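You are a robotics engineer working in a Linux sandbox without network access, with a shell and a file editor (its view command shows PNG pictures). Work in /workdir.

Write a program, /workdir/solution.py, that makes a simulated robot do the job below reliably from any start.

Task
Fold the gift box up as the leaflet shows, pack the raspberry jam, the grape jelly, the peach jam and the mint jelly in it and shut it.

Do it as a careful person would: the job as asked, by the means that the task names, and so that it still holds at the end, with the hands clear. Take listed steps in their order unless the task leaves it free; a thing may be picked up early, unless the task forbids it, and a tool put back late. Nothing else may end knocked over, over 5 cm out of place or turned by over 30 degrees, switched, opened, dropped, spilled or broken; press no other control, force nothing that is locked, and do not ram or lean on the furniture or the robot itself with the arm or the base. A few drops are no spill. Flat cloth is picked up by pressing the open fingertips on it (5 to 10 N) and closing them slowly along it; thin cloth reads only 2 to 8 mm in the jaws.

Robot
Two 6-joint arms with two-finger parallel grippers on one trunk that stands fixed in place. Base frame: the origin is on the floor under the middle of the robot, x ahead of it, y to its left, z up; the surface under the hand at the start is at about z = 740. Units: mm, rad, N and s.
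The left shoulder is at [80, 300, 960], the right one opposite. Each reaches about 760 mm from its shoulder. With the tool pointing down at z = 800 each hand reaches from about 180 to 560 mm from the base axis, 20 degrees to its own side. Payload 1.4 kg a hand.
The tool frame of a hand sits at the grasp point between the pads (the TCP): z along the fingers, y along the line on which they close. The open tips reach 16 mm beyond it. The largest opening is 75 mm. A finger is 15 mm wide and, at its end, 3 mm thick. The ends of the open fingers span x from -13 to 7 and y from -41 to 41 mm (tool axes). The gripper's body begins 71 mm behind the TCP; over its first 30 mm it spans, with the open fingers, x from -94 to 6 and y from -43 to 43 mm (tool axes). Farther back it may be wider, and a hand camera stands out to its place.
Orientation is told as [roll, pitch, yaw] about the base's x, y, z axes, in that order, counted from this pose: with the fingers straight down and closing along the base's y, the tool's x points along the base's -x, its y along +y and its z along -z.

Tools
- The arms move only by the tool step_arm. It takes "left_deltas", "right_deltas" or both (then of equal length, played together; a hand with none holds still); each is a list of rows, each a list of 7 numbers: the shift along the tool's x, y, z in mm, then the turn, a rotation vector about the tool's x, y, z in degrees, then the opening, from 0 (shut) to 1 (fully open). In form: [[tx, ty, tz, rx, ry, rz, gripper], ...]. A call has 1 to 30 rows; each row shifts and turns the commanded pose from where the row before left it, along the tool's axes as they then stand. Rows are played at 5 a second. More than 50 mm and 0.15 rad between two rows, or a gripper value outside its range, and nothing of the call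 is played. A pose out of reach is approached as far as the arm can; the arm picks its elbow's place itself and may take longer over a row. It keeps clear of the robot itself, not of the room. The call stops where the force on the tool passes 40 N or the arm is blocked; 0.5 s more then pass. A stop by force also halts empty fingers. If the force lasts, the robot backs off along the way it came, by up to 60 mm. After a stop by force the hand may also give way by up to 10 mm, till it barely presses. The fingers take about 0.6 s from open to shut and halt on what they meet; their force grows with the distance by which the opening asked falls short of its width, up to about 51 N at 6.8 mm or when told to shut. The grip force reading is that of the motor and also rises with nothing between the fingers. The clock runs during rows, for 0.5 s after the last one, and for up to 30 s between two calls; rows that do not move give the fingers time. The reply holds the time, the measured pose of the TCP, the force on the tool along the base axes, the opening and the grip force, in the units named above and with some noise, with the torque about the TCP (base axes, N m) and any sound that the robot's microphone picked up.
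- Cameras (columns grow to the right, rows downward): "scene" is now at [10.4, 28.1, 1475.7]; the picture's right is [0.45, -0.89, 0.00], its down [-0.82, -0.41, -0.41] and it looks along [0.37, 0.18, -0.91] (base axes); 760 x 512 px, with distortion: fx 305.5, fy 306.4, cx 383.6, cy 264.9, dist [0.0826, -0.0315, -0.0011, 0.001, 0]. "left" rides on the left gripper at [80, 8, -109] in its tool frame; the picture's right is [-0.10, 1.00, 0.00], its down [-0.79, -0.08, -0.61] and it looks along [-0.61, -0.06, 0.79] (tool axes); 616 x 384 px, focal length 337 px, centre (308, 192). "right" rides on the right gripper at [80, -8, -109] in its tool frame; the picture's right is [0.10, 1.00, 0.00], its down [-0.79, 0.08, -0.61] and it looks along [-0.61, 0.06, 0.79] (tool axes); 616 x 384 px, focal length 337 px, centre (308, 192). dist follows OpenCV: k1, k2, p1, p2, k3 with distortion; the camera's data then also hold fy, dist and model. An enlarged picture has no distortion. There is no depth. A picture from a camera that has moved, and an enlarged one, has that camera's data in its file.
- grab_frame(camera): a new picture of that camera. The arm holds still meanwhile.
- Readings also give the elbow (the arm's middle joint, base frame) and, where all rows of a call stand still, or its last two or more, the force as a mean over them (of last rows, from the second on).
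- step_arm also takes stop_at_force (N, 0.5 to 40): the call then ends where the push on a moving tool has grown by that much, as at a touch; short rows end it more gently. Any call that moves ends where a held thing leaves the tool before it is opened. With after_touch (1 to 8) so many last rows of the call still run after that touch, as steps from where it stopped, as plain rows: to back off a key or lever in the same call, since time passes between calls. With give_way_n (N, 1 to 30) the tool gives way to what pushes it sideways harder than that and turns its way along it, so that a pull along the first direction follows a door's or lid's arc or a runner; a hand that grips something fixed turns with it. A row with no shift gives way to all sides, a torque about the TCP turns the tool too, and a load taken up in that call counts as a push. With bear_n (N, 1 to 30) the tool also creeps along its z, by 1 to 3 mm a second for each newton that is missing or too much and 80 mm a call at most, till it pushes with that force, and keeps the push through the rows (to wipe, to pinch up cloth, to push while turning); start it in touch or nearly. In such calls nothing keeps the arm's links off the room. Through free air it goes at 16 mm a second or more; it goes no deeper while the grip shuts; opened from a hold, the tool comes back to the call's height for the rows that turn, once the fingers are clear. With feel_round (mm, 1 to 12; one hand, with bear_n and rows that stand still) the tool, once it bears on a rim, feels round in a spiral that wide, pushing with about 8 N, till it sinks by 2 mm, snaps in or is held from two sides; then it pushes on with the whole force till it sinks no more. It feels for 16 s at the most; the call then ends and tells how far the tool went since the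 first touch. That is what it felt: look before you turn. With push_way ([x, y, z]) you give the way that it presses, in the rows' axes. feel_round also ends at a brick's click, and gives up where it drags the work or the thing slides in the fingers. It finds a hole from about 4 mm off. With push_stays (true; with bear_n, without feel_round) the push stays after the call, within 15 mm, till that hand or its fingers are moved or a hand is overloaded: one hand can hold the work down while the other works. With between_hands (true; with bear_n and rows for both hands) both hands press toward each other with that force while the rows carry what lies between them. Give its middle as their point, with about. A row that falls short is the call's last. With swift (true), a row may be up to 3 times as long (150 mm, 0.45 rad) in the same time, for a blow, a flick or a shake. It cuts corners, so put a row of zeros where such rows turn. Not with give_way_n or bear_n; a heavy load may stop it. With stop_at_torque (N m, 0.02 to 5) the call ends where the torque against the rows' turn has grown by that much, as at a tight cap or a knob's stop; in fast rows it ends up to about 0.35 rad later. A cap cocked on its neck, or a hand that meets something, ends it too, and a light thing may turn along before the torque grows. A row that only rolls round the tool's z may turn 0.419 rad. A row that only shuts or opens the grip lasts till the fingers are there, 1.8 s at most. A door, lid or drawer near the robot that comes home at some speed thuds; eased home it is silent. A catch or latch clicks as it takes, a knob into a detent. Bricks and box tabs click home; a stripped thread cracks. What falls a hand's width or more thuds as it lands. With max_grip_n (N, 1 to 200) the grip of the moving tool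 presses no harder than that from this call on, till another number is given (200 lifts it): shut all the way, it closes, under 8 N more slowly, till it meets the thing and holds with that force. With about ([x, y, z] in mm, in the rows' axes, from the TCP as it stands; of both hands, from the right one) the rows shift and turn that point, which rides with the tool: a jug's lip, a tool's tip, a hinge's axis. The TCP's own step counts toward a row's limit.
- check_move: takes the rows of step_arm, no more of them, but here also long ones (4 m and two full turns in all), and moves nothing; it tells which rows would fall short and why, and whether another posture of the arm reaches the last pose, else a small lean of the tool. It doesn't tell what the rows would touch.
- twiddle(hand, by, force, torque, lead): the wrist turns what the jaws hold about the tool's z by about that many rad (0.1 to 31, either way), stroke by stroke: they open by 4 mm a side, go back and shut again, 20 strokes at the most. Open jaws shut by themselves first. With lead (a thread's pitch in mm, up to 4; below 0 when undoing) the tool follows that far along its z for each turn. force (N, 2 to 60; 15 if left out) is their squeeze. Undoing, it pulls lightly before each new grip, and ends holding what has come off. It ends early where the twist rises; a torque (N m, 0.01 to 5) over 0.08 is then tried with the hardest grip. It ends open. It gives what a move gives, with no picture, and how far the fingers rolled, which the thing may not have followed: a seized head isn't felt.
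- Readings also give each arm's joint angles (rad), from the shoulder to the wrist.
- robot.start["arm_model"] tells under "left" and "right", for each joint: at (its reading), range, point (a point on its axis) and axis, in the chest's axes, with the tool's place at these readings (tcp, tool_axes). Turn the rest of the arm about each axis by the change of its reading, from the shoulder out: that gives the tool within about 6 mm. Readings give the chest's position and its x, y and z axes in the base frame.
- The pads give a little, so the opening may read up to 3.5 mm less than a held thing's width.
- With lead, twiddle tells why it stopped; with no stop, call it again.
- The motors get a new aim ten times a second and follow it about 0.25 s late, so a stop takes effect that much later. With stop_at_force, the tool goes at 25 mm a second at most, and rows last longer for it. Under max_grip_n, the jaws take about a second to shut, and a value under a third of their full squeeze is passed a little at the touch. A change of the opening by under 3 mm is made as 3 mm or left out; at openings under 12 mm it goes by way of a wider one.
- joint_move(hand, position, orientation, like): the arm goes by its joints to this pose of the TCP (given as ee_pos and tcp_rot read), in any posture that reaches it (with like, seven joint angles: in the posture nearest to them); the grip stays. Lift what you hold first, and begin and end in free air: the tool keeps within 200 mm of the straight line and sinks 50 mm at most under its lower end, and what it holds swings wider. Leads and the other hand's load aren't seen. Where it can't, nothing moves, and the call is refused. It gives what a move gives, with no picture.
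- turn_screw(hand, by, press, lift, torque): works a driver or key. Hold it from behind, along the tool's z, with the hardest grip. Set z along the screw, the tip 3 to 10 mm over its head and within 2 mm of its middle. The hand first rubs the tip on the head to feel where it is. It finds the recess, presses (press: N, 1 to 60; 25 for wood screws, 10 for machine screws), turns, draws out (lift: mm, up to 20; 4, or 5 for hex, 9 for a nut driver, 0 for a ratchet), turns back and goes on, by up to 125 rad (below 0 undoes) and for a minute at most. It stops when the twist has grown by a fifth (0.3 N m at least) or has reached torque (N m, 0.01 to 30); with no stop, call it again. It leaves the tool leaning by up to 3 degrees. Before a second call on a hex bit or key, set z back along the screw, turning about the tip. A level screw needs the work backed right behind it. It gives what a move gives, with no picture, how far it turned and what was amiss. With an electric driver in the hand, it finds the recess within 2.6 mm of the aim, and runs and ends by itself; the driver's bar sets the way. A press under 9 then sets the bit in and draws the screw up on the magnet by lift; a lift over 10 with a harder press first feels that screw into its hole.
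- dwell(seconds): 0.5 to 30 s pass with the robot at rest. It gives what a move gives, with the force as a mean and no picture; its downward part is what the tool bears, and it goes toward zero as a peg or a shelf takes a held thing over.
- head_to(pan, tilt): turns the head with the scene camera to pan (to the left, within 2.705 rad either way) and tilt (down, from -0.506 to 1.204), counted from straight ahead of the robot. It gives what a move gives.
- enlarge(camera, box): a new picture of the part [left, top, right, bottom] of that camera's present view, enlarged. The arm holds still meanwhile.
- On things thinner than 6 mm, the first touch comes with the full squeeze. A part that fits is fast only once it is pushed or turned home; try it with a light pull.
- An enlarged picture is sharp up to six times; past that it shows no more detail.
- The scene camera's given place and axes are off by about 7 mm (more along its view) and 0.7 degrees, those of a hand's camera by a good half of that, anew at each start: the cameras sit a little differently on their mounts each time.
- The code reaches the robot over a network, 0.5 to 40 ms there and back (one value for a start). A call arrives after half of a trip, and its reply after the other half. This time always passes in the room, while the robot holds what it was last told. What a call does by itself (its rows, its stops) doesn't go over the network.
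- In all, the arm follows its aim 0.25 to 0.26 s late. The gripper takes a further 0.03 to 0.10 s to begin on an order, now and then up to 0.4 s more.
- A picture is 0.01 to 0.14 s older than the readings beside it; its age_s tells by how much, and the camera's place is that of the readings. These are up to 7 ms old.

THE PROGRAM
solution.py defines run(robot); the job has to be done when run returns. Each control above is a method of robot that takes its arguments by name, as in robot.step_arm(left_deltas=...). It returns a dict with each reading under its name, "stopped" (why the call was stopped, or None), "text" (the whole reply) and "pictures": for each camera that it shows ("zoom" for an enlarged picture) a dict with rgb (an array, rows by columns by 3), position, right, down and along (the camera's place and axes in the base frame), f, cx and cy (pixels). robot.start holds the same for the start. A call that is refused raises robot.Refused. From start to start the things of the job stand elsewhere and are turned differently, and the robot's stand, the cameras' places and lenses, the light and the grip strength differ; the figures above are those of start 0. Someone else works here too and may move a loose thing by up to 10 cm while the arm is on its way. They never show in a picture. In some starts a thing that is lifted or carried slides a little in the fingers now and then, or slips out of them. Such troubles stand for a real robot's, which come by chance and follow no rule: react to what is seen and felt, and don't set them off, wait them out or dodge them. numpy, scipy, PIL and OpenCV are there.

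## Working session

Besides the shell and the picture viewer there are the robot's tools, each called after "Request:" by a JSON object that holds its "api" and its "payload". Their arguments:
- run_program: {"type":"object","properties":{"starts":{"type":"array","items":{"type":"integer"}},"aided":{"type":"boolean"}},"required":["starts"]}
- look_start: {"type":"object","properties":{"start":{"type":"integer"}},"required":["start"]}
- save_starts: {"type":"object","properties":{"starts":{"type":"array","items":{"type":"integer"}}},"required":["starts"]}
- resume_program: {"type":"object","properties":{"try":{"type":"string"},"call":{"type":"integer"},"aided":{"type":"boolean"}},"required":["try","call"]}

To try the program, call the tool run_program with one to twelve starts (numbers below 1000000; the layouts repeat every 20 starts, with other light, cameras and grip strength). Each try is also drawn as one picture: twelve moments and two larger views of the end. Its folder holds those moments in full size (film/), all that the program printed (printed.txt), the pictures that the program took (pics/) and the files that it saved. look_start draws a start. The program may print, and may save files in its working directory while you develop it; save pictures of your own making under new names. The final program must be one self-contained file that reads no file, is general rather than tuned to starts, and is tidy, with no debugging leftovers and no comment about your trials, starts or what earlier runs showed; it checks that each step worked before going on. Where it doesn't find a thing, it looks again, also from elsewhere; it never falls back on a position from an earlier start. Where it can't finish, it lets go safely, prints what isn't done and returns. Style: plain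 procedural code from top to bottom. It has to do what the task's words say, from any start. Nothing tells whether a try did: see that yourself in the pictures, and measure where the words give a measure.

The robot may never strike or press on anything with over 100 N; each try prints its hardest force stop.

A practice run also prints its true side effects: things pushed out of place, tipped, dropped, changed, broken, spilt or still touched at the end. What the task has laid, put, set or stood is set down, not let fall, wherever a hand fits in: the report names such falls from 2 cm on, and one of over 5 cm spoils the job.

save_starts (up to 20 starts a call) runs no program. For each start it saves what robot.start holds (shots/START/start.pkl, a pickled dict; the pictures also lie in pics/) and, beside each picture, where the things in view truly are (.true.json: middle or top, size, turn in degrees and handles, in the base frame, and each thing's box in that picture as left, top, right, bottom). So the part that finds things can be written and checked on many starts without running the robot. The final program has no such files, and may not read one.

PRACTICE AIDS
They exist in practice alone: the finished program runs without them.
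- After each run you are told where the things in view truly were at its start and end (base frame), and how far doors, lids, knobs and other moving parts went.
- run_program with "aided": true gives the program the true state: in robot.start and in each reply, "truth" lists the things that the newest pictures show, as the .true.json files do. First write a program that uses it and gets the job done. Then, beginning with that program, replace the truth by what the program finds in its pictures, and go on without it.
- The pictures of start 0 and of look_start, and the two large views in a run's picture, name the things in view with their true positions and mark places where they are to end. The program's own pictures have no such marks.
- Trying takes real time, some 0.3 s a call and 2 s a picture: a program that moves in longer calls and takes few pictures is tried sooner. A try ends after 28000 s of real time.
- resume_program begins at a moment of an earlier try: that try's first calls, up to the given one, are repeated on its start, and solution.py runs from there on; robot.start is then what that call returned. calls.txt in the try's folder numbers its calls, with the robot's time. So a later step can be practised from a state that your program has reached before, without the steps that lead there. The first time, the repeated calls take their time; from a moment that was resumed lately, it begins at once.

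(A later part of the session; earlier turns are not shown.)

View /tmp/a.png

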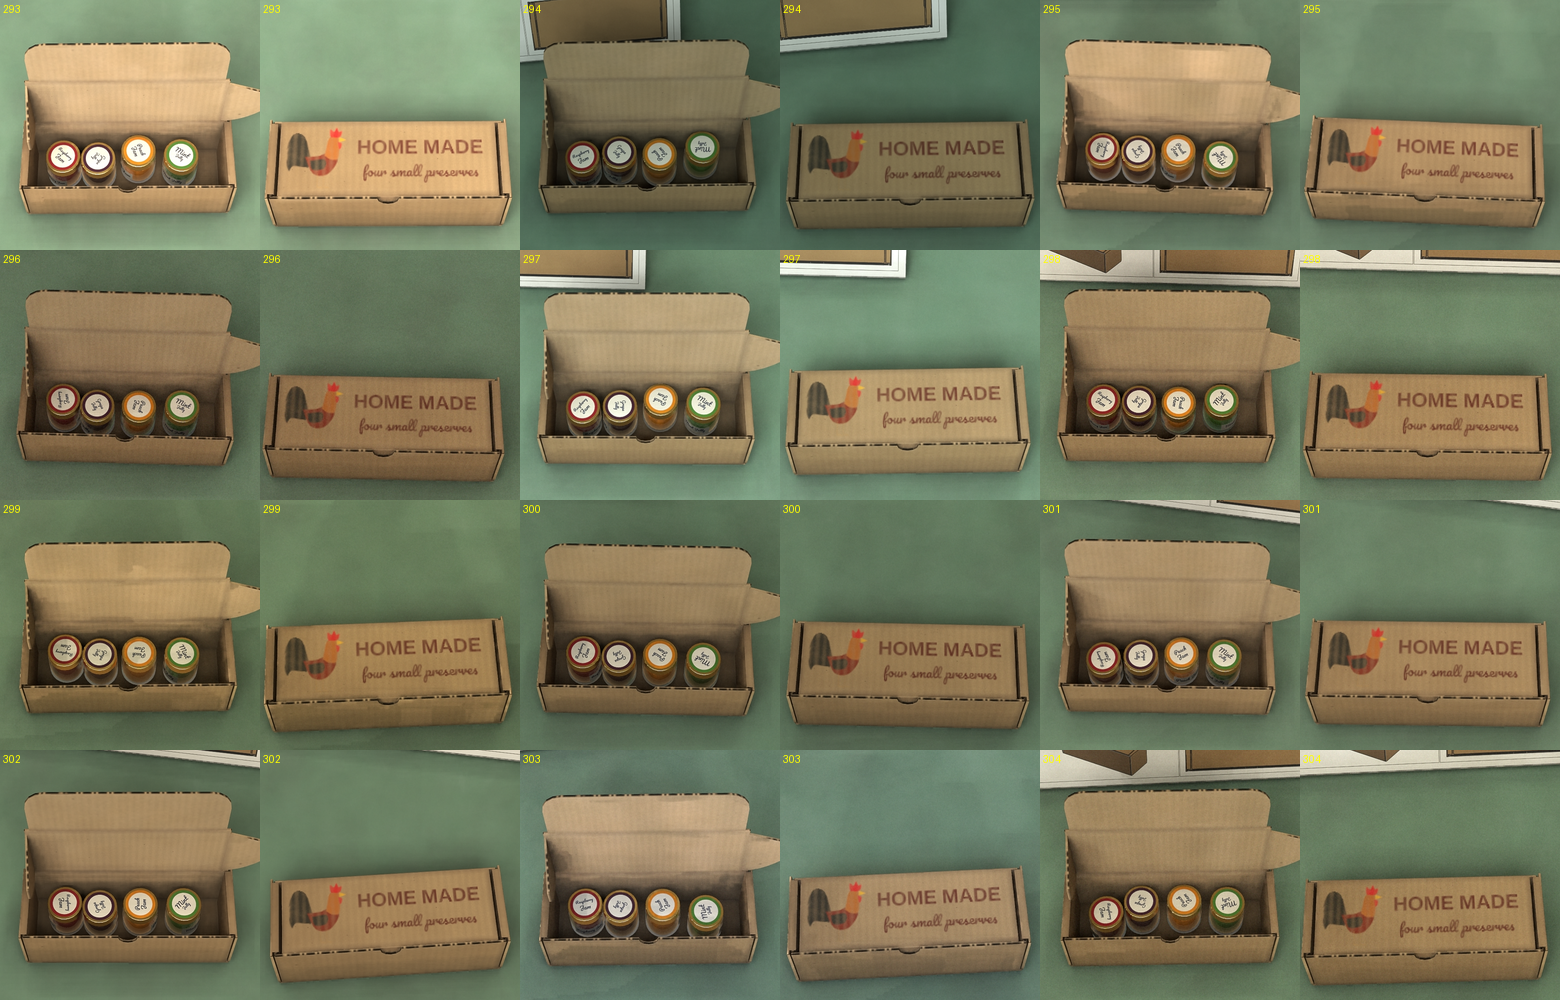

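```bash
cd /workdir && cat > dev/seq.py <<'EOF'
import glob, sys, re, os
for r in sorted(glob.glob('runs/%s_*' % sys.argv[1])):
    L=[l.split() for l in open(r+'/calls.txt') if re.match(r'\s*\d+ [\d.]+ s',l)]
    pics=sorted(os.path.basename(p) for p in glob.glob(r+'/pics/*.png'))
    s=''; 
    for l in L:
        c={'step_arm':'.','enlarge':'E','grab_frame':'g','dwell':'w','head_to':'H','joint_move':'J'}.get(l[3],'?')
        if c=='.' and s[-1:]=='.': continue
        s+=c
    print(r[-3:], s[:34], '...', s[-105:])
EOF
python3 dev/seq.py 095; echo; python3 dev/seq.py 094 | grep -E "^(281|283|285|292)"
```

```text
293 .HgEHgEE.g.g.g.g.g.g.g.g.g.g.HgEEE ... .g.g.HgE.w.E.w.E.w.E.w.E.E.w.w.E.w.w.E.E.E.E.E.EEE.g.g.EEEE.g.g.EEEE.g.g.EEEE.g.g.EEEE.w.E.w.E.w.E.w.E.g.
294 .HgEHgEE.g.g.g.g.g.g.g.g.g.g.HgEEE ... .HgE.w.E.w.E.w.E.w.E.w.E.E.w.w.E.w.w.E.E.E.E.E.EEE.g.g.EEEE.g.g.EEEE.g.g.EEEE.g.g.EEEE.w.E.w.E.w.E.w.E.g.
295 .HgEHgEE.g.g.g.g.g.g.g.g.g.g.HgEEE ... .g.HgE.E.w.E.w.E.w.E.w.E.E.w.w.E.w.w.E.E.E.E.E.EEE.g.g.EEEE.g.g.EEEE.g.g.EEEE.g.g.EEEE.w.E.w.E.w.E.w.E.g.
296 .HgEHgEE.g.g.g.g.g.g.g.g.g.HgEEE.g ... gE.w.E.w.E.w.E.w.E.E.w.w.E.w.w.E.E.E.E.E.EEE.g.g.EEEE.g.g.g.g.g.EEEE.g.g.EEEE.g.g.EEEE.w.E.w.E.w.E.w.E.g.
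297 .HgEHgEE.g.g.g.g.g.g.g.g.g.g.HgEEE ... .HgE.w.E.w.E.w.E.w.E.w.E.E.w.w.E.w.w.E.E.E.E.E.EEE.g.g.EEEE.g.g.EEEE.g.g.EEEE.g.g.EEEE.w.E.w.E.w.E.w.E.g.
298 .HgEHgEE.g.g.g.g.g.g.g.g.g.g.HgEEE ... .w.E.w.E.w.E.w.E.w.E.E.w.w.E.w.w.E.E.E.E.E.EEE.g.g.EEEE.g.g.g.g.EEEE.g.g.EEEE.g.g.EEEE.w.E.w.E.w.E.w.E.g.
299 .HgEHgEE.g.g.g.g.g.g.g.g.g.g.HgEEE ... .g.g.HgE.w.E.w.E.w.E.w.E.E.w.w.E.w.w.E.E.E.E.E.EEE.g.g.EEEE.g.g.EEEE.g.g.EEEE.g.g.EEEE.w.E.w.E.w.E.w.E.g.
300 .HgEHgEE.g.g.g.g.g.g.g.g.g.g.HgEEE ... .g.g.HgE.w.E.w.E.w.E.w.E.E.w.w.E.w.w.E.E.E.E.E.EEE.g.g.EEEE.g.g.EEEE.g.g.EEEE.g.g.EEEE.w.E.w.E.w.E.w.E.g.
301 .HgEHgEE.g.g.g.g.g.g.g.g.g.g.HgEEE ... .HgE.w.E.w.E.w.E.w.E.w.E.E.w.w.E.w.w.E.E.E.E.E.EEE.g.g.EEEE.g.g.EEEE.g.g.EEEE.g.g.EEEE.w.E.w.E.w.E.w.E.g.
302 .HgEHgEE.g.g.g.g.g.g.g.g.g.g.HgEEE ... .g.HgE.w.E.w.E.w.E.E.w.w.E.w.w.E.E.E.E.E.EEE.g.g.EEEE.g.g.EEEE.g.g.g.g.g.EEEE.g.g.EEEE.w.E.w.E.w.E.w.E.g.
303 .HgEHgEE.g.g.g.g.g.g.g.g.g.g.HgEEE ... .g.g.g.HgE.w.E.w.E.E.w.E.E.w.w.E.w.w.E.E.E.E.E.EEE.g.g.EEEE.g.g.EEEE.g.g.EEEE.g.g.EEEE.w.E.w.E.w.E.w.E.g.
304 .HgEHgEE.g.g.g.g.g.g.g.g.g.g.HgEEE ... .HgE.w.E.w.E.w.E.w.E.w.E.E.w.w.E.w.w.E.E.E.E.E.EEE.g.g.EEEE.g.g.EEEE.g.g.EEEE.g.g.EEEE.w.E.w.E.w.E.w.E.g.

281 .HgEHgEE.g.g.g.g.g.g.g.g.g.g.HgEEE ... .E.E.E.w.E.w.E.E.w.E.w.E.E.E.E.E.E.E.E.EEE.g.g.EEEE.g.g.EEEE.g.g.EEEE.g.g.EEEE.E.w.E.E.w.E.E.w.E.E.w.E.g.
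283 .HgEHgEE.g.g.g.g.g.g.g.g.g.g.HgEEE ... .E.E.E.w.E.w.E.E.w.E.w.E.E.E.E.E.E.E.E.EEE.g.g.EEEE.g.g.EEEE.g.g.EEEE.g.g.EEEE.E.w.E.E.w.E.E.w.E.E.w.E.g.
285 .HgEHgEE.g.g.g.g.g.g.g.g.g.g.HgEEE ... .E.E.E.E.E.E.E.E.EEE.g.g.EEEE.g.g.EEEE.g.g.w.EEEE.g.g.w.EEEE.g.g.EEEE.g.g.EEEE.E.w.E.E.w.E.E.w.E.E.w.E.g.
292 .HgEHgEE.g.g.g.g.g.g.g.g.g.g.HgEEE ... w.E.w.E.E.E.E.E.E.E.E.EEE.g.g.EEEE.g.g.EEEE.g.g.EEEE.g.g.w.EEEE.g.g.EEEE.E.w.E.E.w.E.E.w.E.E.w.E.g.w.E.g.
```

Request:
{"api": "run_program", "payload": {"starts": [305,306,307,308,309,310,311,312]}}

```text
start 305: the program ran to its end; ended at 900 s after 556 calls; force stops 0; side effects: none; picture: runs/096_start305/film.png
truly, at the start (base frame, mm): gift box middle [297.0, -25.0, 741.0], turned -98.0 degrees; raspberry jam middle [268.0, 458.0, 761.0], turned 55.0 degrees; gift box inside top [301.0, -25.0, 743.0], turned -98.0 degrees; grape jelly middle [505.0, 234.0, 761.0], turned -112.0 degrees; peach jam middle [289.0, -346.0, 761.0], turned -87.0 degrees; mint jelly middle [463.0, -201.0, 761.0], turned -110.0 degrees; gift box right back ear middle [350.0, -171.0, 741.0], turned to 0.0 degrees (shut 90.0, open 0.0); gift box right lid wing middle [422.0, -178.0, 741.0], turned to 0.0 degrees (shut 90.0, open 0.0); gift box right outer wall middle [276.0, -179.0, 741.0], turned to -0.0 degrees (shut 90.0, open 0.0); gift box right wall top middle [271.0, -215.0, 741.0], turned to -0.0 degrees (shut 90.0, open 0.0); gift box right inner wall middle [266.0, -249.0, 741.0], turned to -0.0 degrees (shut 90.0, open 0.0); gift box back wall middle [371.0, -35.0, 741.0], turned to -0.0 degrees (shut 90.0, open 0.0); gift box right front ear middle [207.0, -151.0, 741.0], turned to -0.0 degrees (shut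 90.0, open 0.0); gift box lid middle [442.0, -45.0, 741.0], turned to -0.0 degrees (shut 90.0, open 0.0); gift box tuck flap middle [510.0, -54.0, 741.0], turned to -0.0 degrees (shut 90.0, open 0.0); gift box front wall middle [224.0, -14.0, 741.0], turned to -0.0 degrees (shut 90.0, open 0.0)
truly, at the end (base frame, mm): gift box middle [393.0, 10.0, 741.0], turned -90.0 degrees; gift box left wall top middle [392.0, 130.0, 806.0], turned to 92.6 degrees (shut 90.0, open 0.0); gift box left front ear middle [368.0, 130.0, 772.0], turned to 89.3 degrees (shut 90.0, open 0.0); gift box left outer wall middle [392.0, 133.0, 774.0], turned to 89.6 degrees (shut 90.0, open 0.0); gift box left inner wall middle [392.0, 126.0, 775.0], turned to 86.8 degrees (shut 90.0, open 0.0); gift box left lid wing middle [395.0, 120.0, 782.0], turned to 93.6 degrees (shut 90.0, open 0.0); gift box right wall top middle [394.0, -111.0, 806.0], turned to 94.1 degrees (shut 90.0, open 0.0); gift box right front ear middle [370.0, -111.0, 772.0], turned to 89.3 degrees (shut 90.0, open 0.0); gift box right outer wall middle [394.0, -114.0, 774.0], turned to 89.6 degrees (shut 90.0, open 0.0); gift box right inner wall middle [394.0, -107.0, 774.0], turned to 85.2 degrees (shut 90.0, open 0.0); gift box right lid wing middle [397.0, -101.0, 782.0], turned to 92.5 degrees (shut 90.0, open 0.0)
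truly, parts that move: gift box right back ear turns from 90 (shut) to 0 (open) degrees: 0 at the start, -1.2 to 144.1 on the way, 89.3 at the end; gift box right lid wing turns from 90 (shut) to 0 (open) degrees: 0 at the start, 0 to 160.5 on the way, 92.5 at the end; gift box right outer wall turns from 90 (shut) to 0 (open) degrees: -0 at the start, -0 to 90.4 on the way, 89.6 at the end; gift box right wall top turns from 90 (shut) to 0 (open) degrees: -0 at the start, -0 to 100 on the way, 94.1 at the end; gift box right inner wall turns from 90 (shut) to 0 (open) degrees: -0 at the start, -0 to 110.6 on the way, 85.2 at the end; gift box back wall turns from 90 (shut) to 0 (open) degrees: -0 at the start, -0 to 137.2 on the way, 91.2 at the end; gift box right front ear turns from 90 (shut) to 0 (open) degrees: -0 at the start, -0.1 to 147.1 on the way, 89.3 at the end; gift box lid turns from 90 (shut) to 0 (open) degrees: -0 at the start, -1.4 to 91.5 on the way, 91.3 at the end
The box is folded, packed and shut.

start 306: the program ran to its end; ended at 884 s after 558 calls; force stops 0; side effects: none; picture: runs/096_start306/film.png
truly, at the start (base frame, mm): gift box middle [290.0, -7.0, 741.0], turned -73.0 degrees; raspberry jam middle [471.0, 367.0, 761.0], turned 112.0 degrees; gift box inside top [294.0, -6.0, 743.0], turned -73.0 degrees; grape jelly middle [318.0, 366.0, 761.0], turned 137.0 degrees; peach jam middle [308.0, -328.0, 761.0], turned -141.0 degrees; mint jelly middle [514.0, -288.0, 761.0], turned 169.0 degrees; gift box left back ear middle [319.0, 146.0, 741.0], turned to 0.0 degrees (shut 90.0, open 0.0); gift box right outer wall middle [336.0, -156.0, 741.0], turned to -0.0 degrees (shut 90.0, open 0.0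); gift box right wall top middle [346.0, -190.0, 741.0], turned to -0.0 degrees (shut 90.0, open 0.0); gift box right inner wall middle [357.0, -224.0, 741.0], turned to -0.0 degrees (shut 90.0, open 0.0); gift box right back ear middle [400.0, -117.0, 741.0], turned to 0.0 degrees (shut 90.0, open 0.0); gift box left outer wall middle [245.0, 142.0, 741.0], turned to -0.0 degrees (shut 90.0, open 0.0); gift box left lid wing middle [389.0, 165.0, 741.0], turned to 0.0 degrees (shut 90.0, open 0.0); gift box left wall top middle [234.0, 177.0, 741.0], turned to -0.0 degrees (shut 90.0, open 0.0); gift box right front ear middle [262.0, -160.0, 741.0], turned to -0.0 degrees (shut 90.0, open 0.0); gift box back wall middle [361.0, 15.0, 741.0], turned to -0.0 degrees (shut 90.0, open 0.0)
truly, at the end (base frame, mm): gift box middle [386.0, -8.0, 741.0], turned -91.0 degrees; gift box right wall top middle [385.0, -129.0, 806.0], turned to 91.6 degrees (shut 90.0, open 0.0); gift box right front ear middle [361.0, -128.0, 772.0], turned to 89.3 degrees (shut 90.0, open 0.0); gift box right outer wall middle [385.0, -132.0, 774.0], turned to 89.6 degrees (shut 90.0, open 0.0); gift box right inner wall middle [385.0, -125.0, 775.0], turned to 87.8 degrees (shut 90.0, open 0.0); gift box right lid wing middle [388.0, -119.0, 782.0], turned to 93.5 degrees (shut 90.0, open 0.0); gift box left wall top middle [387.0, 112.0, 807.0], turned to 90.3 degrees (shut 90.0, open 0.0); gift box left front ear middle [363.0, 112.0, 772.0], turned to 89.3 degrees (shut 90.0, open 0.0); gift box left outer wall middle [387.0, 115.0, 774.0], turned to 89.6 degrees (shut 90.0, open 0.0); gift box left inner wall middle [387.0, 108.0, 775.0], turned to 89.1 degrees (shut 90.0, open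 0.0); gift box left lid wing middle [390.0, 102.0, 782.0], turned to 93.6 degrees (shut 90.0, open 0.0)
truly, parts that move: gift box left back ear turns from 90 (shut) to 0 (open) degrees: 0 at the start, -3.5 to 151.6 on the way, 89.3 at the end; gift box right outer wall turns from 90 (shut) to 0 (open) degrees: -0 at the start, -0 to 90.4 on the way, 89.6 at the end; gift box right wall top turns from 90 (shut) to 0 (open) degrees: -0 at the start, -0 to 99.9 on the way, 91.6 at the end; gift box right inner wall turns from 90 (shut) to 0 (open) degrees: -0 at the start, -0 to 111.3 on the way, 87.8 at the end; gift box right back ear turns from 90 (shut) to 0 (open) degrees: 0 at the start, -1.2 to 144.9 on the way, 89.3 at the end; gift box left outer wall turns from 90 (shut) to 0 (open) degrees: -0 at the start, -0 to 90.4 on the way, 89.6 at the end; gift box left lid wing turns from 90 (shut) to 0 (open) degrees: 0 at the start, 0 to 162.3 on the way, 93.6 at the end; gift box left wall top turns from 90 (shut) to 0 (open) degrees: -0 at the start, -0.3 to 99.7 on the way, 90.3 at the end
The box is folded, packed and shut.

start 307: the program ran to its end; ended at 874 s after 586 calls; force stops 0; side effects: none; picture: runs/096_start307/film.png
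truly, at the start (base frame, mm): gift box middle [282.0, 65.0, 741.0], turned -102.0 degrees; raspberry jam middle [348.0, 387.0, 761.0], turned 171.0 degrees; gift box inside top [286.0, 64.0, 743.0], turned -102.0 degrees; grape jelly middle [305.0, 500.0, 761.0], turned 26.0 degrees; peach jam middle [377.0, -333.0, 761.0], turned 11.0 degrees; mint jelly middle [436.0, -209.0, 761.0], turned -59.0 degrees; gift box right back ear middle [325.0, -85.0, 741.0], turned to 0.0 degrees (shut 90.0, open 0.0); gift box left outer wall middle [314.0, 217.0, 741.0], turned to -0.0 degrees (shut 90.0, open 0.0); gift box left wall top middle [321.0, 252.0, 741.0], turned to -0.0 degrees (shut 90.0, open 0.0); gift box left back ear middle [381.0, 185.0, 741.0], turned to 0.0 degrees (shut 90.0, open 0.0); gift box right outer wall middle [251.0, -88.0, 741.0], turned to -0.0 degrees (shut 90.0, open 0.0); gift box right lid wing middle [397.0, -97.0, 741.0], turned to 0.0 degrees (shut 90.0, open 0.0); gift box left inner wall middle [328.0, 287.0, 741.0], turned to -0.0 degrees (shut 90.0, open 0.0); gift box right wall top middle [243.0, -123.0, 741.0], turned to -0.0 degrees (shut 90.0, open 0.0); gift box left front ear middle [239.0, 214.0, 741.0], turned to -0.0 degrees (shut 90.0, open 0.0); gift box right inner wall middle [236.0, -158.0, 741.0], turned to -0.0 degrees (shut 90.0, open 0.0)
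truly, at the end (base frame, mm): gift box middle [392.0, 11.0, 741.0], turned -86.0 degrees; gift box left wall top middle [384.0, 131.0, 806.0], turned to 91.1 degrees (shut 90.0, open 0.0); gift box left front ear middle [360.0, 129.0, 772.0], turned to 89.3 degrees (shut 90.0, open 0.0); gift box left outer wall middle [384.0, 134.0, 774.0], turned to 89.6 degrees (shut 90.0, open 0.0); gift box left inner wall middle [384.0, 127.0, 775.0], turned to 88.3 degrees (shut 90.0, open 0.0); gift box left lid wing middle [387.0, 122.0, 782.0], turned to 92.2 degrees (shut 90.0, open 0.0); gift box right wall top middle [400.0, -109.0, 806.0], turned to 93.0 degrees (shut 90.0, open 0.0); gift box right front ear middle [376.0, -111.0, 772.0], turned to 89.3 degrees (shut 90.0, open 0.0); gift box right outer wall middle [400.0, -113.0, 774.0], turned to 89.6 degrees (shut 90.0, open 0.0); gift box right inner wall middle [400.0, -105.0, 775.0], turned to 86.4 degrees (shut 90.0, open 0.0); gift box right lid wing middle [402.0, -100.0, 782.0], turned to 93.1 degrees (shut 90.0, open 0.0)
truly, parts that move: gift box right back ear turns from 90 (shut) to 0 (open) degrees: 0 at the start, -1.4 to 145.9 on the way, 89.3 at the end; gift box left outer wall turns from 90 (shut) to 0 (open) degrees: -0 at the start, -0 to 90.4 on the way, 89.6 at the end; gift box left wall top turns from 90 (shut) to 0 (open) degrees: -0 at the start, -0.3 to 100 on the way, 91.1 at the end; gift box left back ear turns from 90 (shut) to 0 (open) degrees: 0 at the start, -4.5 to 148.6 on the way, 89.3 at the end; gift box right outer wall turns from 90 (shut) to 0 (open) degrees: -0 at the start, -0.1 to 90.4 on the way, 89.6 at the end; gift box right lid wing turns from 90 (shut) to 0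 (open) degrees: 0 at the start, 0 to 162.5 on the way, 93.1 at the end; gift box left inner wall turns from 90 (shut) to 0 (open) degrees: -0 at the start, -0 to 110.6 on the way, 88.3 at the end; gift box right wall top turns from 90 (shut) to 0 (open) degrees: -0 at the start, -0 to 100 on the way, 93 at the end
The box is folded, packed and shut.

start 308: the program ran to its end; ended at 822 s after 524 calls; force stops 0; side effects: none; picture: runs/096_start308/film.png
truly, at the start (base frame, mm): gift box middle [343.0, -62.0, 741.0], turned -76.0 degrees; raspberry jam middle [305.0, 279.0, 761.0], turned 8.0 degrees; gift box inside top [347.0, -61.0, 743.0], turned -76.0 degrees; grape jelly middle [441.0, 187.0, 761.0], turned -73.0 degrees; peach jam middle [539.0, -402.0, 761.0], turned -155.0 degrees; mint jelly middle [440.0, -463.0, 761.0], turned -84.0 degrees; gift box left front ear middle [240.0, 54.0, 741.0], turned to -0.0 degrees (shut 90.0, open 0.0); gift box left outer wall middle [306.0, 89.0, 741.0], turned to -0.0 degrees (shut 90.0, open 0.0); gift box left wall top middle [297.0, 124.0, 741.0], turned to -0.0 degrees (shut 90.0, open 0.0); gift box left inner wall middle [289.0, 158.0, 741.0], turned to -0.0 degrees (shut 90.0, open 0.0); gift box front wall middle [271.0, -80.0, 741.0], turned to -0.0 degrees (shut 90.0, open 0.0); gift box left back ear middle [380.0, 89.0, 741.0], turned to 0.0 degrees (shut 90.0, open 0.0); gift box back wall middle [415.0, -44.0, 741.0], turned to -0.0 degrees (shut 90.0, open 0.0); gift box left lid wing middle [451.0, 104.0, 741.0], turned to 0.0 degrees (shut 90.0, open 0.0); gift box lid middle [485.0, -27.0, 741.0], turned to -0.0 degrees (shut 90.0, open 0.0); gift box right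 front ear middle [306.0, -213.0, 741.0], turned to -0.0 degrees (shut 90.0, open 0.0)
truly, at the end (base frame, mm): gift box middle [402.0, -5.0, 741.0], turned -90.0 degrees; gift box right wall top middle [401.0, -125.0, 806.0], turned to 92.1 degrees (shut 90.0, open 0.0); gift box right front ear middle [377.0, -125.0, 772.0], turned to 89.3 degrees (shut 90.0, open 0.0); gift box left wall top middle [402.0, 115.0, 806.0], turned to 91.4 degrees (shut 90.0, open 0.0); gift box right outer wall middle [401.0, -129.0, 774.0], turned to 89.6 degrees (shut 90.0, open 0.0); gift box left front ear middle [378.0, 115.0, 772.0], turned to 89.3 degrees (shut 90.0, open 0.0); gift box right inner wall middle [401.0, -121.0, 775.0], turned to 87.2 degrees (shut 90.0, open 0.0); gift box right lid wing middle [404.0, -116.0, 782.0], turned to 92.4 degrees (shut 90.0, open 0.0); gift box left outer wall middle [402.0, 118.0, 774.0], turned to 89.6 degrees (shut 90.0, open 0.0); gift box left inner wall middle [402.0, 111.0, 775.0], turned to 88.0 degrees (shut 90.0, open 0.0); gift box left lid wing middle [405.0, 105.0, 782.0], turned to 93.7 degrees (shut 90.0, open 0.0)
truly, parts that move: gift box left front ear turns from 90 (shut) to 0 (open) degrees: -0 at the start, -0.1 to 150.4 on the way, 89.3 at the end; gift box left outer wall turns from 90 (shut) to 0 (open) degrees: -0 at the start, -0 to 90.4 on the way, 89.6 at the end; gift box left wall top turns from 90 (shut) to 0 (open) degrees: -0 at the start, -0.2 to 99.8 on the way, 91.4 at the end; gift box left inner wall turns from 90 (shut) to 0 (open) degrees: -0 at the start, -0 to 109.4 on the way, 88 at the end; gift box front wall turns from 90 (shut) to 0 (open) degrees: -0 at the start, -0 to 131.7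 on the way, 89.2 at the end; gift box left back ear turns from 90 (shut) to 0 (open) degrees: 0 at the start, -4.6 to 149.7 on the way, 89.3 at the end; gift box back wall turns from 90 (shut) to 0 (open) degrees: -0 at the start, -0 to 137.8 on the way, 91.2 at the end; gift box left lid wing turns from 90 (shut) to 0 (open) degrees: 0 at the start, 0 to 161.5 on the way, 93.7 at the end
The box is folded, packed and shut.

start 309: the program ran to its end; ended at 868 s after 547 calls; force stops 0; side effects: none; picture: runs/096_start309/film.png
truly, at the start (base frame, mm): gift box middle [389.0, 67.0, 741.0], turned -74.0 degrees; raspberry jam middle [259.0, 283.0, 761.0], turned -52.0 degrees; gift box inside top [393.0, 68.0, 743.0], turned -74.0 degrees; grape jelly middle [449.0, 300.0, 761.0], turned 99.0 degrees; peach jam middle [538.0, -291.0, 761.0], turned 78.0 degrees; mint jelly middle [446.0, -301.0, 761.0], turned 61.0 degrees; gift box left front ear middle [283.0, 181.0, 741.0], turned to -0.0 degrees (shut 90.0, open 0.0); gift box left outer wall middle [347.0, 218.0, 741.0], turned to -0.0 degrees (shut 90.0, open 0.0); gift box front wall middle [318.0, 47.0, 741.0], turned to -0.0 degrees (shut 90.0, open 0.0); gift box left wall top middle [338.0, 252.0, 741.0], turned to -0.0 degrees (shut 90.0, open 0.0); gift box left back ear middle [422.0, 219.0, 741.0], turned to 0.0 degrees (shut 90.0, open 0.0); gift box left inner wall middle [328.0, 286.0, 741.0], turned to -0.0 degrees (shut 90.0, open 0.0); gift box back wall middle [461.0, 87.0, 741.0], turned to -0.0 degrees (shut 90.0, open 0.0); gift box left lid wing middle [493.0, 236.0, 741.0], turned to 0.0 degrees (shut 90.0, open 0.0); gift box lid middle [530.0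, 107.0, 741.0], turned to -0.0 degrees (shut 90.0, open 0.0); gift box right front ear middle [357.0, -85.0, 741.0], turned to -0.0 degrees (shut 90.0, open 0.0)
truly, at the end (base frame, mm): gift box middle [394.0, 9.0, 741.0], turned -91.0 degrees; gift box left wall top middle [395.0, 129.0, 806.0], turned to 91.9 degrees (shut 90.0, open 0.0); gift box left front ear middle [371.0, 129.0, 772.0], turned to 89.3 degrees (shut 90.0, open 0.0); gift box left outer wall middle [395.0, 132.0, 774.0], turned to 89.6 degrees (shut 90.0, open 0.0); gift box left inner wall middle [395.0, 125.0, 775.0], turned to 87.4 degrees (shut 90.0, open 0.0); gift box left lid wing middle [398.0, 119.0, 782.0], turned to 94.1 degrees (shut 90.0, open 0.0); gift box right wall top middle [393.0, -112.0, 806.0], turned to 91.2 degrees (shut 90.0, open 0.0); gift box right front ear middle [369.0, -111.0, 772.0], turned to 89.3 degrees (shut 90.0, open 0.0); gift box right outer wall middle [393.0, -115.0, 774.0], turned to 89.6 degrees (shut 90.0, open 0.0); gift box right inner wall middle [393.0, -108.0, 775.0], turned to 88.2 degrees (shut 90.0, open 0.0); gift box right lid wing middle [396.0, -103.0, 782.0], turned to 92.3 degrees (shut 90.0, open 0.0)
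truly, parts that move: gift box left front ear turns from 90 (shut) to 0 (open) degrees: -0 at the start, -0 to 149.9 on the way, 89.3 at the end; gift box left outer wall turns from 90 (shut) to 0 (open) degrees: -0 at the start, -0 to 90.4 on the way, 89.6 at the end; gift box front wall turns from 90 (shut) to 0 (open) degrees: -0 at the start, -0 to 131.4 on the way, 89.2 at the end; gift box left wall top turns from 90 (shut) to 0 (open) degrees: -0 at the start, -0.2 to 99.9 on the way, 91.9 at the end; gift box left back ear turns from 90 (shut) to 0 (open) degrees: 0 at the start, -3.5 to 150.6 on the way, 89.3 at the end; gift box left inner wall turns from 90 (shut) to 0 (open) degrees: -0 at the start, -0 to 110.7 on the way, 87.4 at the end; gift box back wall turns from 90 (shut) to 0 (open) degrees: -0 at the start, -0 to 137 on the way, 91.2 at the end; gift box left lid wing turns from 90 (shut) to 0 (open) degrees: 0 at the start, 0 to 162.8 on the way, 94.1 at the end
The box is folded, packed and shut.

start 310: the program ran to its end; ended at 932 s after 610 calls; force stops 0; side effects: none; picture: runs/096_start310/film.png
truly, at the start (base frame, mm): gift box middle [286.0, 0.0, 741.0], turned -86.0 degrees; raspberry jam middle [462.0, 243.0, 761.0], turned -42.0 degrees; gift box inside top [290.0, 0.0, 743.0], turned -86.0 degrees; grape jelly middle [546.0, 226.0, 761.0], turned 122.0 degrees; peach jam middle [538.0, -306.0, 761.0], turned -60.0 degrees; mint jelly middle [379.0, -373.0, 761.0], turned -130.0 degrees; gift box right back ear middle [367.0, -133.0, 741.0], turned to 0.0 degrees (shut 90.0, open 0.0); gift box right wall top middle [299.0, -192.0, 741.0], turned to -0.0 degrees (shut 90.0, open 0.0); gift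 box right outer wall middle [297.0, -156.0, 741.0], turned to -0.0 degrees (shut 90.0, open 0.0); gift box right inner wall middle [301.0, -226.0, 741.0], turned to -0.0 degrees (shut 90.0, open 0.0); gift box right lid wing middle [440.0, -125.0, 741.0], turned to 0.0 degrees (shut 90.0, open 0.0); gift box right front ear middle [223.0, -143.0, 741.0], turned to -0.0 degrees (shut 90.0, open 0.0); gift box left outer wall middle [275.0, 155.0, 741.0], turned to -0.0 degrees (shut 90.0, open 0.0); gift box left front ear middle [204.0, 132.0, 741.0], turned to -0.0 degrees (shut 90.0, open 0.0); gift box left back ear middle [348.0, 142.0, 741.0], turned to 0.0 degrees (shut 90.0, open 0.0); gift box front wall middle [212.0, -5.0, 741.0], turned to -0.0 degrees (shut 90.0, open 0.0)
truly, at the end (base frame, mm): gift box middle [401.0, -3.0, 741.0], turned -88.0 degrees; gift box right wall top middle [406.0, -123.0, 806.0], turned to 91.1 degrees (shut 90.0, open 0.0); gift box left wall top middle [397.0, 117.0, 806.0], turned to 92.0 degrees (shut 90.0, open 0.0); gift box right front ear middle [382.0, -124.0, 772.0], turned to 89.3 degrees (shut 90.0, open 0.0); gift box left front ear middle [373.0, 116.0, 772.0], turned to 89.3 degrees (shut 90.0, open 0.0); gift box right outer wall middle [406.0, -127.0, 774.0], turned to 89.6 degrees (shut 90.0, open 0.0); gift box left outer wall middle [397.0, 120.0, 774.0], turned to 89.6 degrees (shut 90.0, open 0.0); gift box right inner wall middle [406.0, -120.0, 775.0], turned to 88.3 degrees (shut 90.0, open 0.0); gift box left inner wall middle [397.0, 113.0, 775.0], turned to 87.3 degrees (shut 90.0, open 0.0); gift box right lid wing middle [408.0, -113.0, 782.0], turned to 95.0 degrees (shut 90.0, open 0.0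); gift box left lid wing middle [400.0, 108.0, 782.0], turned to 93.2 degrees (shut 90.0, open 0.0)
truly, parts that move: gift box right back ear turns from 90 (shut) to 0 (open) degrees: 0 at the start, -1.1 to 147.8 on the way, 89.3 at the end; gift box right wall top turns from 90 (shut) to 0 (open) degrees: -0 at the start, -0 to 100 on the way, 91.1 at the end; gift box right outer wall turns from 90 (shut) to 0 (open) degrees: -0 at the start, -0 to 90.4 on the way, 89.6 at the end; gift box right inner wall turns from 90 (shut) to 0 (open) degrees: -0 at the start, -0 to 110.3 on the way, 88.3 at the end; gift box right lid wing turns from 90 (shut) to 0 (open) degrees: 0 at the start, 0 to 163.7 on the way, 95 at the end; gift box right front ear turns from 90 (shut) to 0 (open) degrees: -0 at the start, -0 to 146.2 on the way, 89.3 at the end; gift box left outer wall turns from 90 (shut) to 0 (open) degrees: -0 at the start, -0 to 90.4 on the way, 89.6 at the end; gift box left front ear turns from 90 (shut) to 0 (open) degrees: -0 at the start, -0 to 148.6 on the way, 89.3 at the end
The box is folded, packed and shut.

start 311: the program ran to its end; ended at 934 s after 586 calls; force stops 0; side effects: none; picture: runs/096_start311/film.png
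truly, at the start (base frame, mm): gift box middle [297.0, -20.0, 741.0], turned -98.0 degrees; raspberry jam middle [389.0, 228.0, 761.0], turned 102.0 degrees; gift box inside top [301.0, -20.0, 743.0], turned -98.0 degrees; grape jelly middle [523.0, 241.0, 761.0], turned 38.0 degrees; peach jam middle [276.0, -370.0, 761.0], turned -20.0 degrees; mint jelly middle [447.0, -240.0, 761.0], turned -94.0 degrees; gift box left outer wall middle [318.0, 135.0, 741.0], turned to -0.0 degrees (shut 90.0, open 0.0); gift box left wall top middle [323.0, 170.0, 741.0], turned to -0.0 degrees (shut 90.0, open 0.0); gift box left front ear middle [244.0, 127.0, 741.0], turned to -0.0 degrees (shut 90.0, open 0.0); gift box left back ear middle [387.0, 107.0, 741.0], turned to 0.0 degrees (shut 90.0, open 0.0); gift box left inner wall middle [328.0, 205.0, 741.0], turned to -0.0 degrees (shut 90.0, open 0.0); gift box right outer wall middle [277.0, -174.0, 741.0], turned to -0.0 degrees (shut 90.0, open 0.0); gift box right wall top middle [272.0, -210.0, 741.0], turned to -0.0 degrees (shut 90.0, open 0.0); gift box right back ear middle [350.0, -166.0, 741.0], turned to 0.0 degrees (shut 90.0, open 0.0); gift box right inner wall middle [267.0, -244.0, 741.0], turned to -0.0 degrees (shut 90.0, open 0.0); gift box right front ear middle [207.0, -146.0, 741.0], turned to -0.0 degrees (shut 90.0, open 0.0)
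truly, at the end (base frame, mm): gift box middle [393.0, 0.0, 741.0], turned -91.0 degrees; gift box right wall top middle [391.0, -120.0, 806.0], turned to 90.8 degrees (shut 90.0, open 0.0); gift box right front ear middle [367.0, -120.0, 772.0], turned to 89.3 degrees (shut 90.0, open 0.0); gift box left wall top middle [395.0, 120.0, 806.0], turned to 92.5 degrees (shut 90.0, open 0.0); gift box right outer wall middle [391.0, -123.0, 774.0], turned to 89.6 degrees (shut 90.0, open 0.0); gift box left front ear middle [371.0, 121.0, 772.0], turned to 89.3 degrees (shut 90.0, open 0.0); gift box right inner wall middle [391.0, -116.0, 775.0], turned to 88.6 degrees (shut 90.0, open 0.0); gift box right lid wing middle [394.0, -111.0, 782.0], turned to 92.3 degrees (shut 90.0, open 0.0); gift box left outer wall middle [395.0, 124.0, 774.0], turned to 89.6 degrees (shut 90.0, open 0.0); gift box left inner wall middle [395.0, 117.0, 775.0], turned to 86.9 degrees (shut 90.0, open 0.0); gift box left lid wing middle [398.0, 110.0, 782.0], turned to 94.2 degrees (shut 90.0, open 0.0)
truly, parts that move: gift box left outer wall turns from 90 (shut) to 0 (open) degrees: -0 at the start, -0 to 90.4 on the way, 89.6 at the end; gift box left wall top turns from 90 (shut) to 0 (open) degrees: -0 at the start, -0.5 to 99.8 on the way, 92.5 at the end; gift box left front ear turns from 90 (shut) to 0 (open) degrees: -0 at the start, -0 to 149.7 on the way, 89.3 at the end; gift box left back ear turns from 90 (shut) to 0 (open) degrees: 0 at the start, -5.1 to 148.3 on the way, 89.3 at the end; gift box left inner wall turns from 90 (shut) to 0 (open) degrees: -0 at the start, -0 to 110.5 on the way, 86.9 at the end; gift box right outer wall turns from 90 (shut) to 0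 (open) degrees: -0 at the start, -0.1 to 90.4 on the way, 89.6 at the end; gift box right wall top turns from 90 (shut) to 0 (open) degrees: -0 at the start, -0 to 100 on the way, 90.8 at the end; gift box right back ear turns from 90 (shut) to 0 (open) degrees: 0 at the start, -1.1 to 143 on the way, 89.3 at the end
The box is folded, packed and shut.

start 312: the program ran to its end; ended at 979 s after 583 calls; force stops 0; side effects: none; picture: runs/096_start312/film.png
truly, at the start (base frame, mm): gift box middle [359.0, 212.0, 741.0], turned -83.0 degrees; raspberry jam middle [262.0, 463.0, 761.0], turned 79.0 degrees; gift box inside top [363.0, 213.0, 743.0], turned -83.0 degrees; grape jelly middle [626.0, 254.0, 761.0], turned -155.0 degrees; peach jam middle [593.0, -242.0, 761.0], turned -5.0 degrees; mint jelly middle [486.0, -149.0, 761.0], turned 168.0 degrees; gift box front wall middle [285.0, 203.0, 741.0], turned to -0.0 degrees (shut 90.0, open 0.0); gift box left front ear middle [270.0, 339.0, 741.0], turned to -0.0 degrees (shut 90.0, open 0.0); gift box left outer wall middle [339.0, 367.0, 741.0], turned to -0.0 degrees (shut 90.0, open 0.0); gift box back wall middle [432.0, 221.0, 741.0], turned to -0.0 degrees (shut 90.0, open 0.0); gift box left back ear middle [413.0, 358.0, 741.0], turned to 0.0 degrees (shut 90.0, open 0.0); gift box left wall top middle [334.0, 402.0, 741.0], turned to -0.0 degrees (shut 90.0, open 0.0); gift box right front ear middle [305.0, 66.0, 741.0], turned to -0.0 degrees (shut 90.0, open 0.0); gift box left inner wall middle [330.0, 437.0, 741.0], turned to -0.0 degrees (shut 90.0, open 0.0); gift box lid middle [504.0, 231.0, 741.0], turned to -0.0 degrees (shut 90.0, open 0.0); gift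 box right outer wall middle [378.0, 57.0, 741.0], turned to -0.0 degrees (shut 90.0, open 0.0)
truly, at the end (base frame, mm): gift box middle [398.0, 8.0, 741.0], turned -90.0 degrees; gift box left wall top middle [398.0, 128.0, 806.0], turned to 93.4 degrees (shut 90.0, open 0.0); gift box left front ear middle [374.0, 128.0, 772.0], turned to 89.3 degrees (shut 90.0, open 0.0); gift box left outer wall middle [398.0, 131.0, 774.0], turned to 89.6 degrees (shut 90.0, open 0.0); gift box left inner wall middle [398.0, 124.0, 774.0], turned to 85.9 degrees (shut 90.0, open 0.0); gift box left lid wing middle [401.0, 119.0, 782.0], turned to 91.8 degrees (shut 90.0, open 0.0); gift box right wall top middle [398.0, -113.0, 806.0], turned to 92.5 degrees (shut 90.0, open 0.0); gift box right front ear middle [374.0, -113.0, 772.0], turned to 89.3 degrees (shut 90.0, open 0.0); gift box right outer wall middle [398.0, -116.0, 774.0], turned to 89.6 degrees (shut 90.0, open 0.0); gift box right inner wall middle [398.0, -109.0, 775.0], turned to 86.9 degrees (shut 90.0, open 0.0); gift box right lid wing middle [401.0, -103.0, 782.0], turned to 93.5 degrees (shut 90.0, open 0.0)
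truly, parts that move: gift box front wall turns from 90 (shut) to 0 (open) degrees: -0 at the start, -0 to 122.6 on the way, 89.2 at the end; gift box left front ear turns from 90 (shut) to 0 (open) degrees: -0 at the start, -0 to 150.6 on the way, 89.3 at the end; gift box left outer wall turns from 90 (shut) to 0 (open) degrees: -0 at the start, -0 to 90.4 on the way, 89.6 at the end; gift box back wall turns from 90 (shut) to 0 (open) degrees: -0 at the start, -0 to 137 on the way, 91.2 at the end; gift box left back ear turns from 90 (shut) to 0 (open) degrees: 0 at the start, -3.5 to 149.4 on the way, 89.3 at the end; gift box left wall top turns from 90 (shut) to 0 (open) degrees: -0 at the start, -0.2 to 99.7 on the way, 93.4 at the end; gift box right front ear turns from 90 (shut) to 0 (open) degrees: -0 at the start, -0.1 to 145.9 on the way, 89.3 at the end; gift box left inner wall turns from 90 (shut) to 0 (open) degrees: -0 at the start, -0 to 110.6 on the way, 85.9 at the end
The box is folded, packed and shut.
```

```bash
cd /workdir && python3 dev/seq.py 096; cmp solution.py dev/final_v2.txt && echo same; python3 - <<'EOF'
import glob, re
from PIL import Image, ImageDraw
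runs=sorted(glob.glob('runs/096_*'))
W=Image.new('RGB',(1560,3*250))
for i,r in enumerate(runs):
    zs=sorted(glob.glob(r+'/pics/*_zoom.png'))
    for k,f in enumerate([zs[-4],zs[-1]]):
        im=Image.open(f).convert('RGB'); w,h=im.size
        im=im.crop((int(w*.14),int(h*.02),int(w*.86),int(h*.98))).resize((260,250),Image.LANCZOS)
        ImageDraw.Draw(im).text((3,3),r[-3:],fill=(255,255,0)); W.paste(im,((i%3)*520+k*260,(i//3)*250))
W.save('/tmp/a.png')
# waits before the second calibration = a jar put back while standing jars aside
for r in sorted(glob.glob('runs/09[56]_*')):
    L=[l.split() for l in open(r+'/calls.txt') if re.match(r'\s*\d+ [\d.]+ s',l)]
    s=''.join({'step_arm':'.','enlarge':'E','grab_frame':'g','dwell':'w','head_to':'H'}.get(l[3],'?') for l in L)
    s=re.sub(r'\.+','.',s); head=s[:s.rindex('HgE')]
    if 'w' in head or 'g.w' in s[:-3]: print(r, s)
EOF
```

```text
305 .HgEHgEE.g.g.g.g.g.g.g.g.g.g.HgEEE ... .w.E.w.E.w.E.w.E.w.E.w.E.E.w.w.E.w.w.E.E.E.E.E.EEE.g.g.EEEE.g.g.EEEE.g.g.EEEE.g.g.EEEE.w.E.w.E.w.E.w.E.g.
306 .HgEHgEE.g.g.g.g.g.g.g.g.g.g.HgEEE ... .HgE.w.E.w.E.w.E.w.E.E.w.w.E.w.w.E.E.E.E.E.EEE.g.g.EEEE.g.g.g.g.EEEE.g.g.EEEE.g.g.EEEE.w.E.w.E.w.E.w.E.g.
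307 .HgEHgEE.g.g.g.g.g.g.g.g.g.g.HgEEE ... .g.g.HgE.w.E.w.E.w.E.w.E.E.w.w.E.w.w.E.E.E.E.E.EEE.g.g.EEEE.g.g.EEEE.g.g.EEEE.g.g.EEEE.w.E.w.E.w.E.w.E.g.
308 .HgEHgEE.g.g.g.g.g.g.g.g.g.g.HgEEE ... .g.g.HgE.w.E.w.E.w.E.w.E.E.w.w.E.w.w.E.E.E.E.E.EEE.g.g.EEEE.g.g.EEEE.g.g.EEEE.g.g.EEEE.w.E.w.E.w.E.w.E.g.
309 .HgEHgEE.g.g.g.g.g.g.g.g.g.g.HgEEE ... .g.g.HgE.w.E.w.E.w.E.w.E.E.w.w.E.w.w.E.E.E.E.E.EEE.g.g.EEEE.g.g.EEEE.g.g.EEEE.g.g.EEEE.w.E.w.E.w.E.w.E.g.
310 .HgEHgEE.g.g.g.g.g.g.g.g.g.g.HgEEE ... .g.g.HgE.w.E.w.E.w.E.w.E.E.w.w.E.w.w.E.E.E.E.E.EEE.g.g.EEEE.g.g.EEEE.g.g.EEEE.g.g.EEEE.w.E.w.E.w.E.w.E.g.
311 .HgEHgEE.g.g.g.g.g.g.g.g.g.g.HgEEE ... .g.g.HgE.w.E.w.E.w.E.w.E.E.w.w.E.w.w.E.E.E.E.E.EEE.g.g.EEEE.g.g.EEEE.g.g.EEEE.g.g.EEEE.w.E.w.E.w.E.w.E.g.
312 .HgEHgEE.g.g.g.g.g.g.g.g.g.g.HgEEE ... .HgE.w.E.w.E.w.E.w.E.E.w.w.E.w.w.E.E.E.E.E.E.E.EEE.g.g.EEEE.g.g.EEEE.g.g.EEEE.g.g.EEEE.w.E.w.E.w.E.w.E.g.
same
```

View /tmp/a.png

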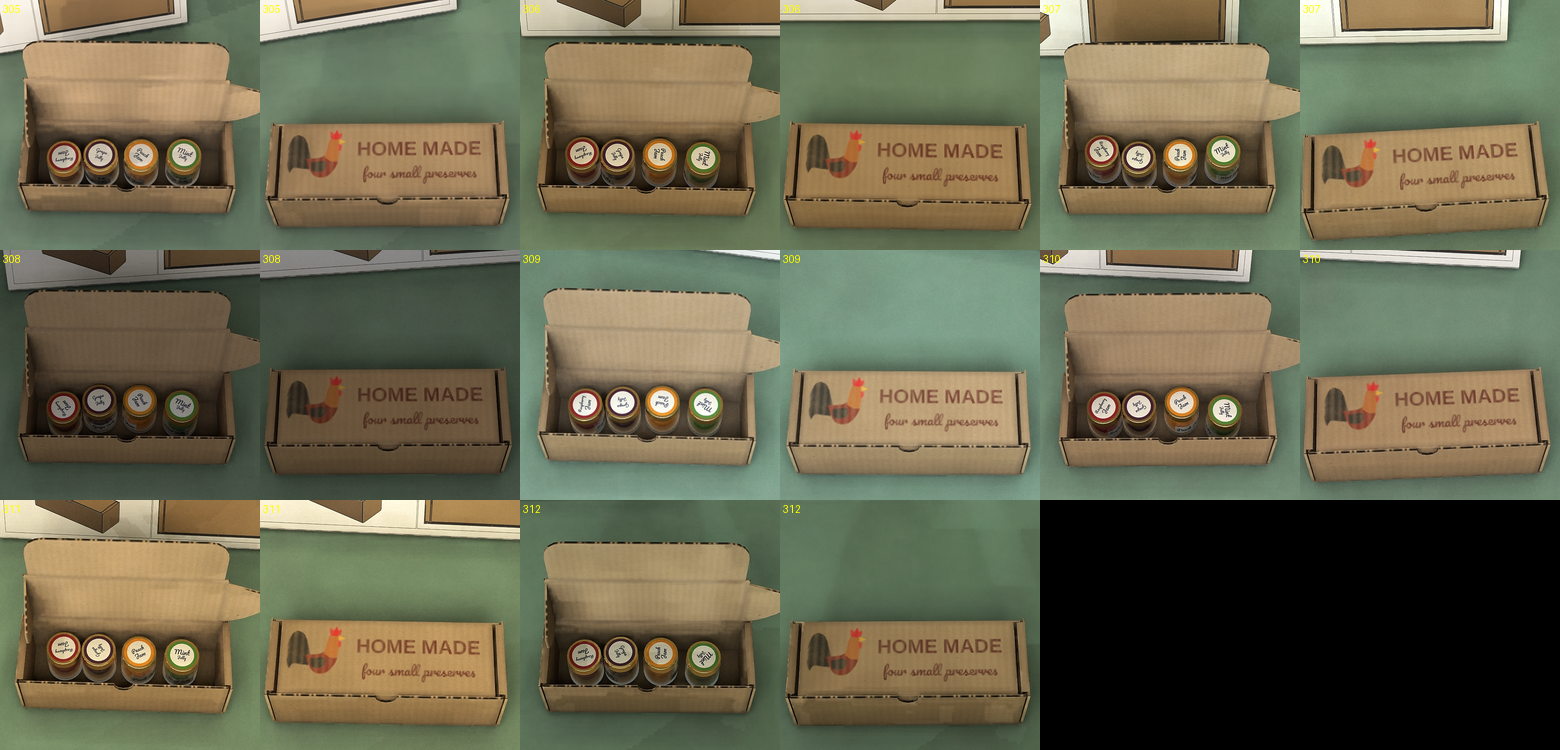

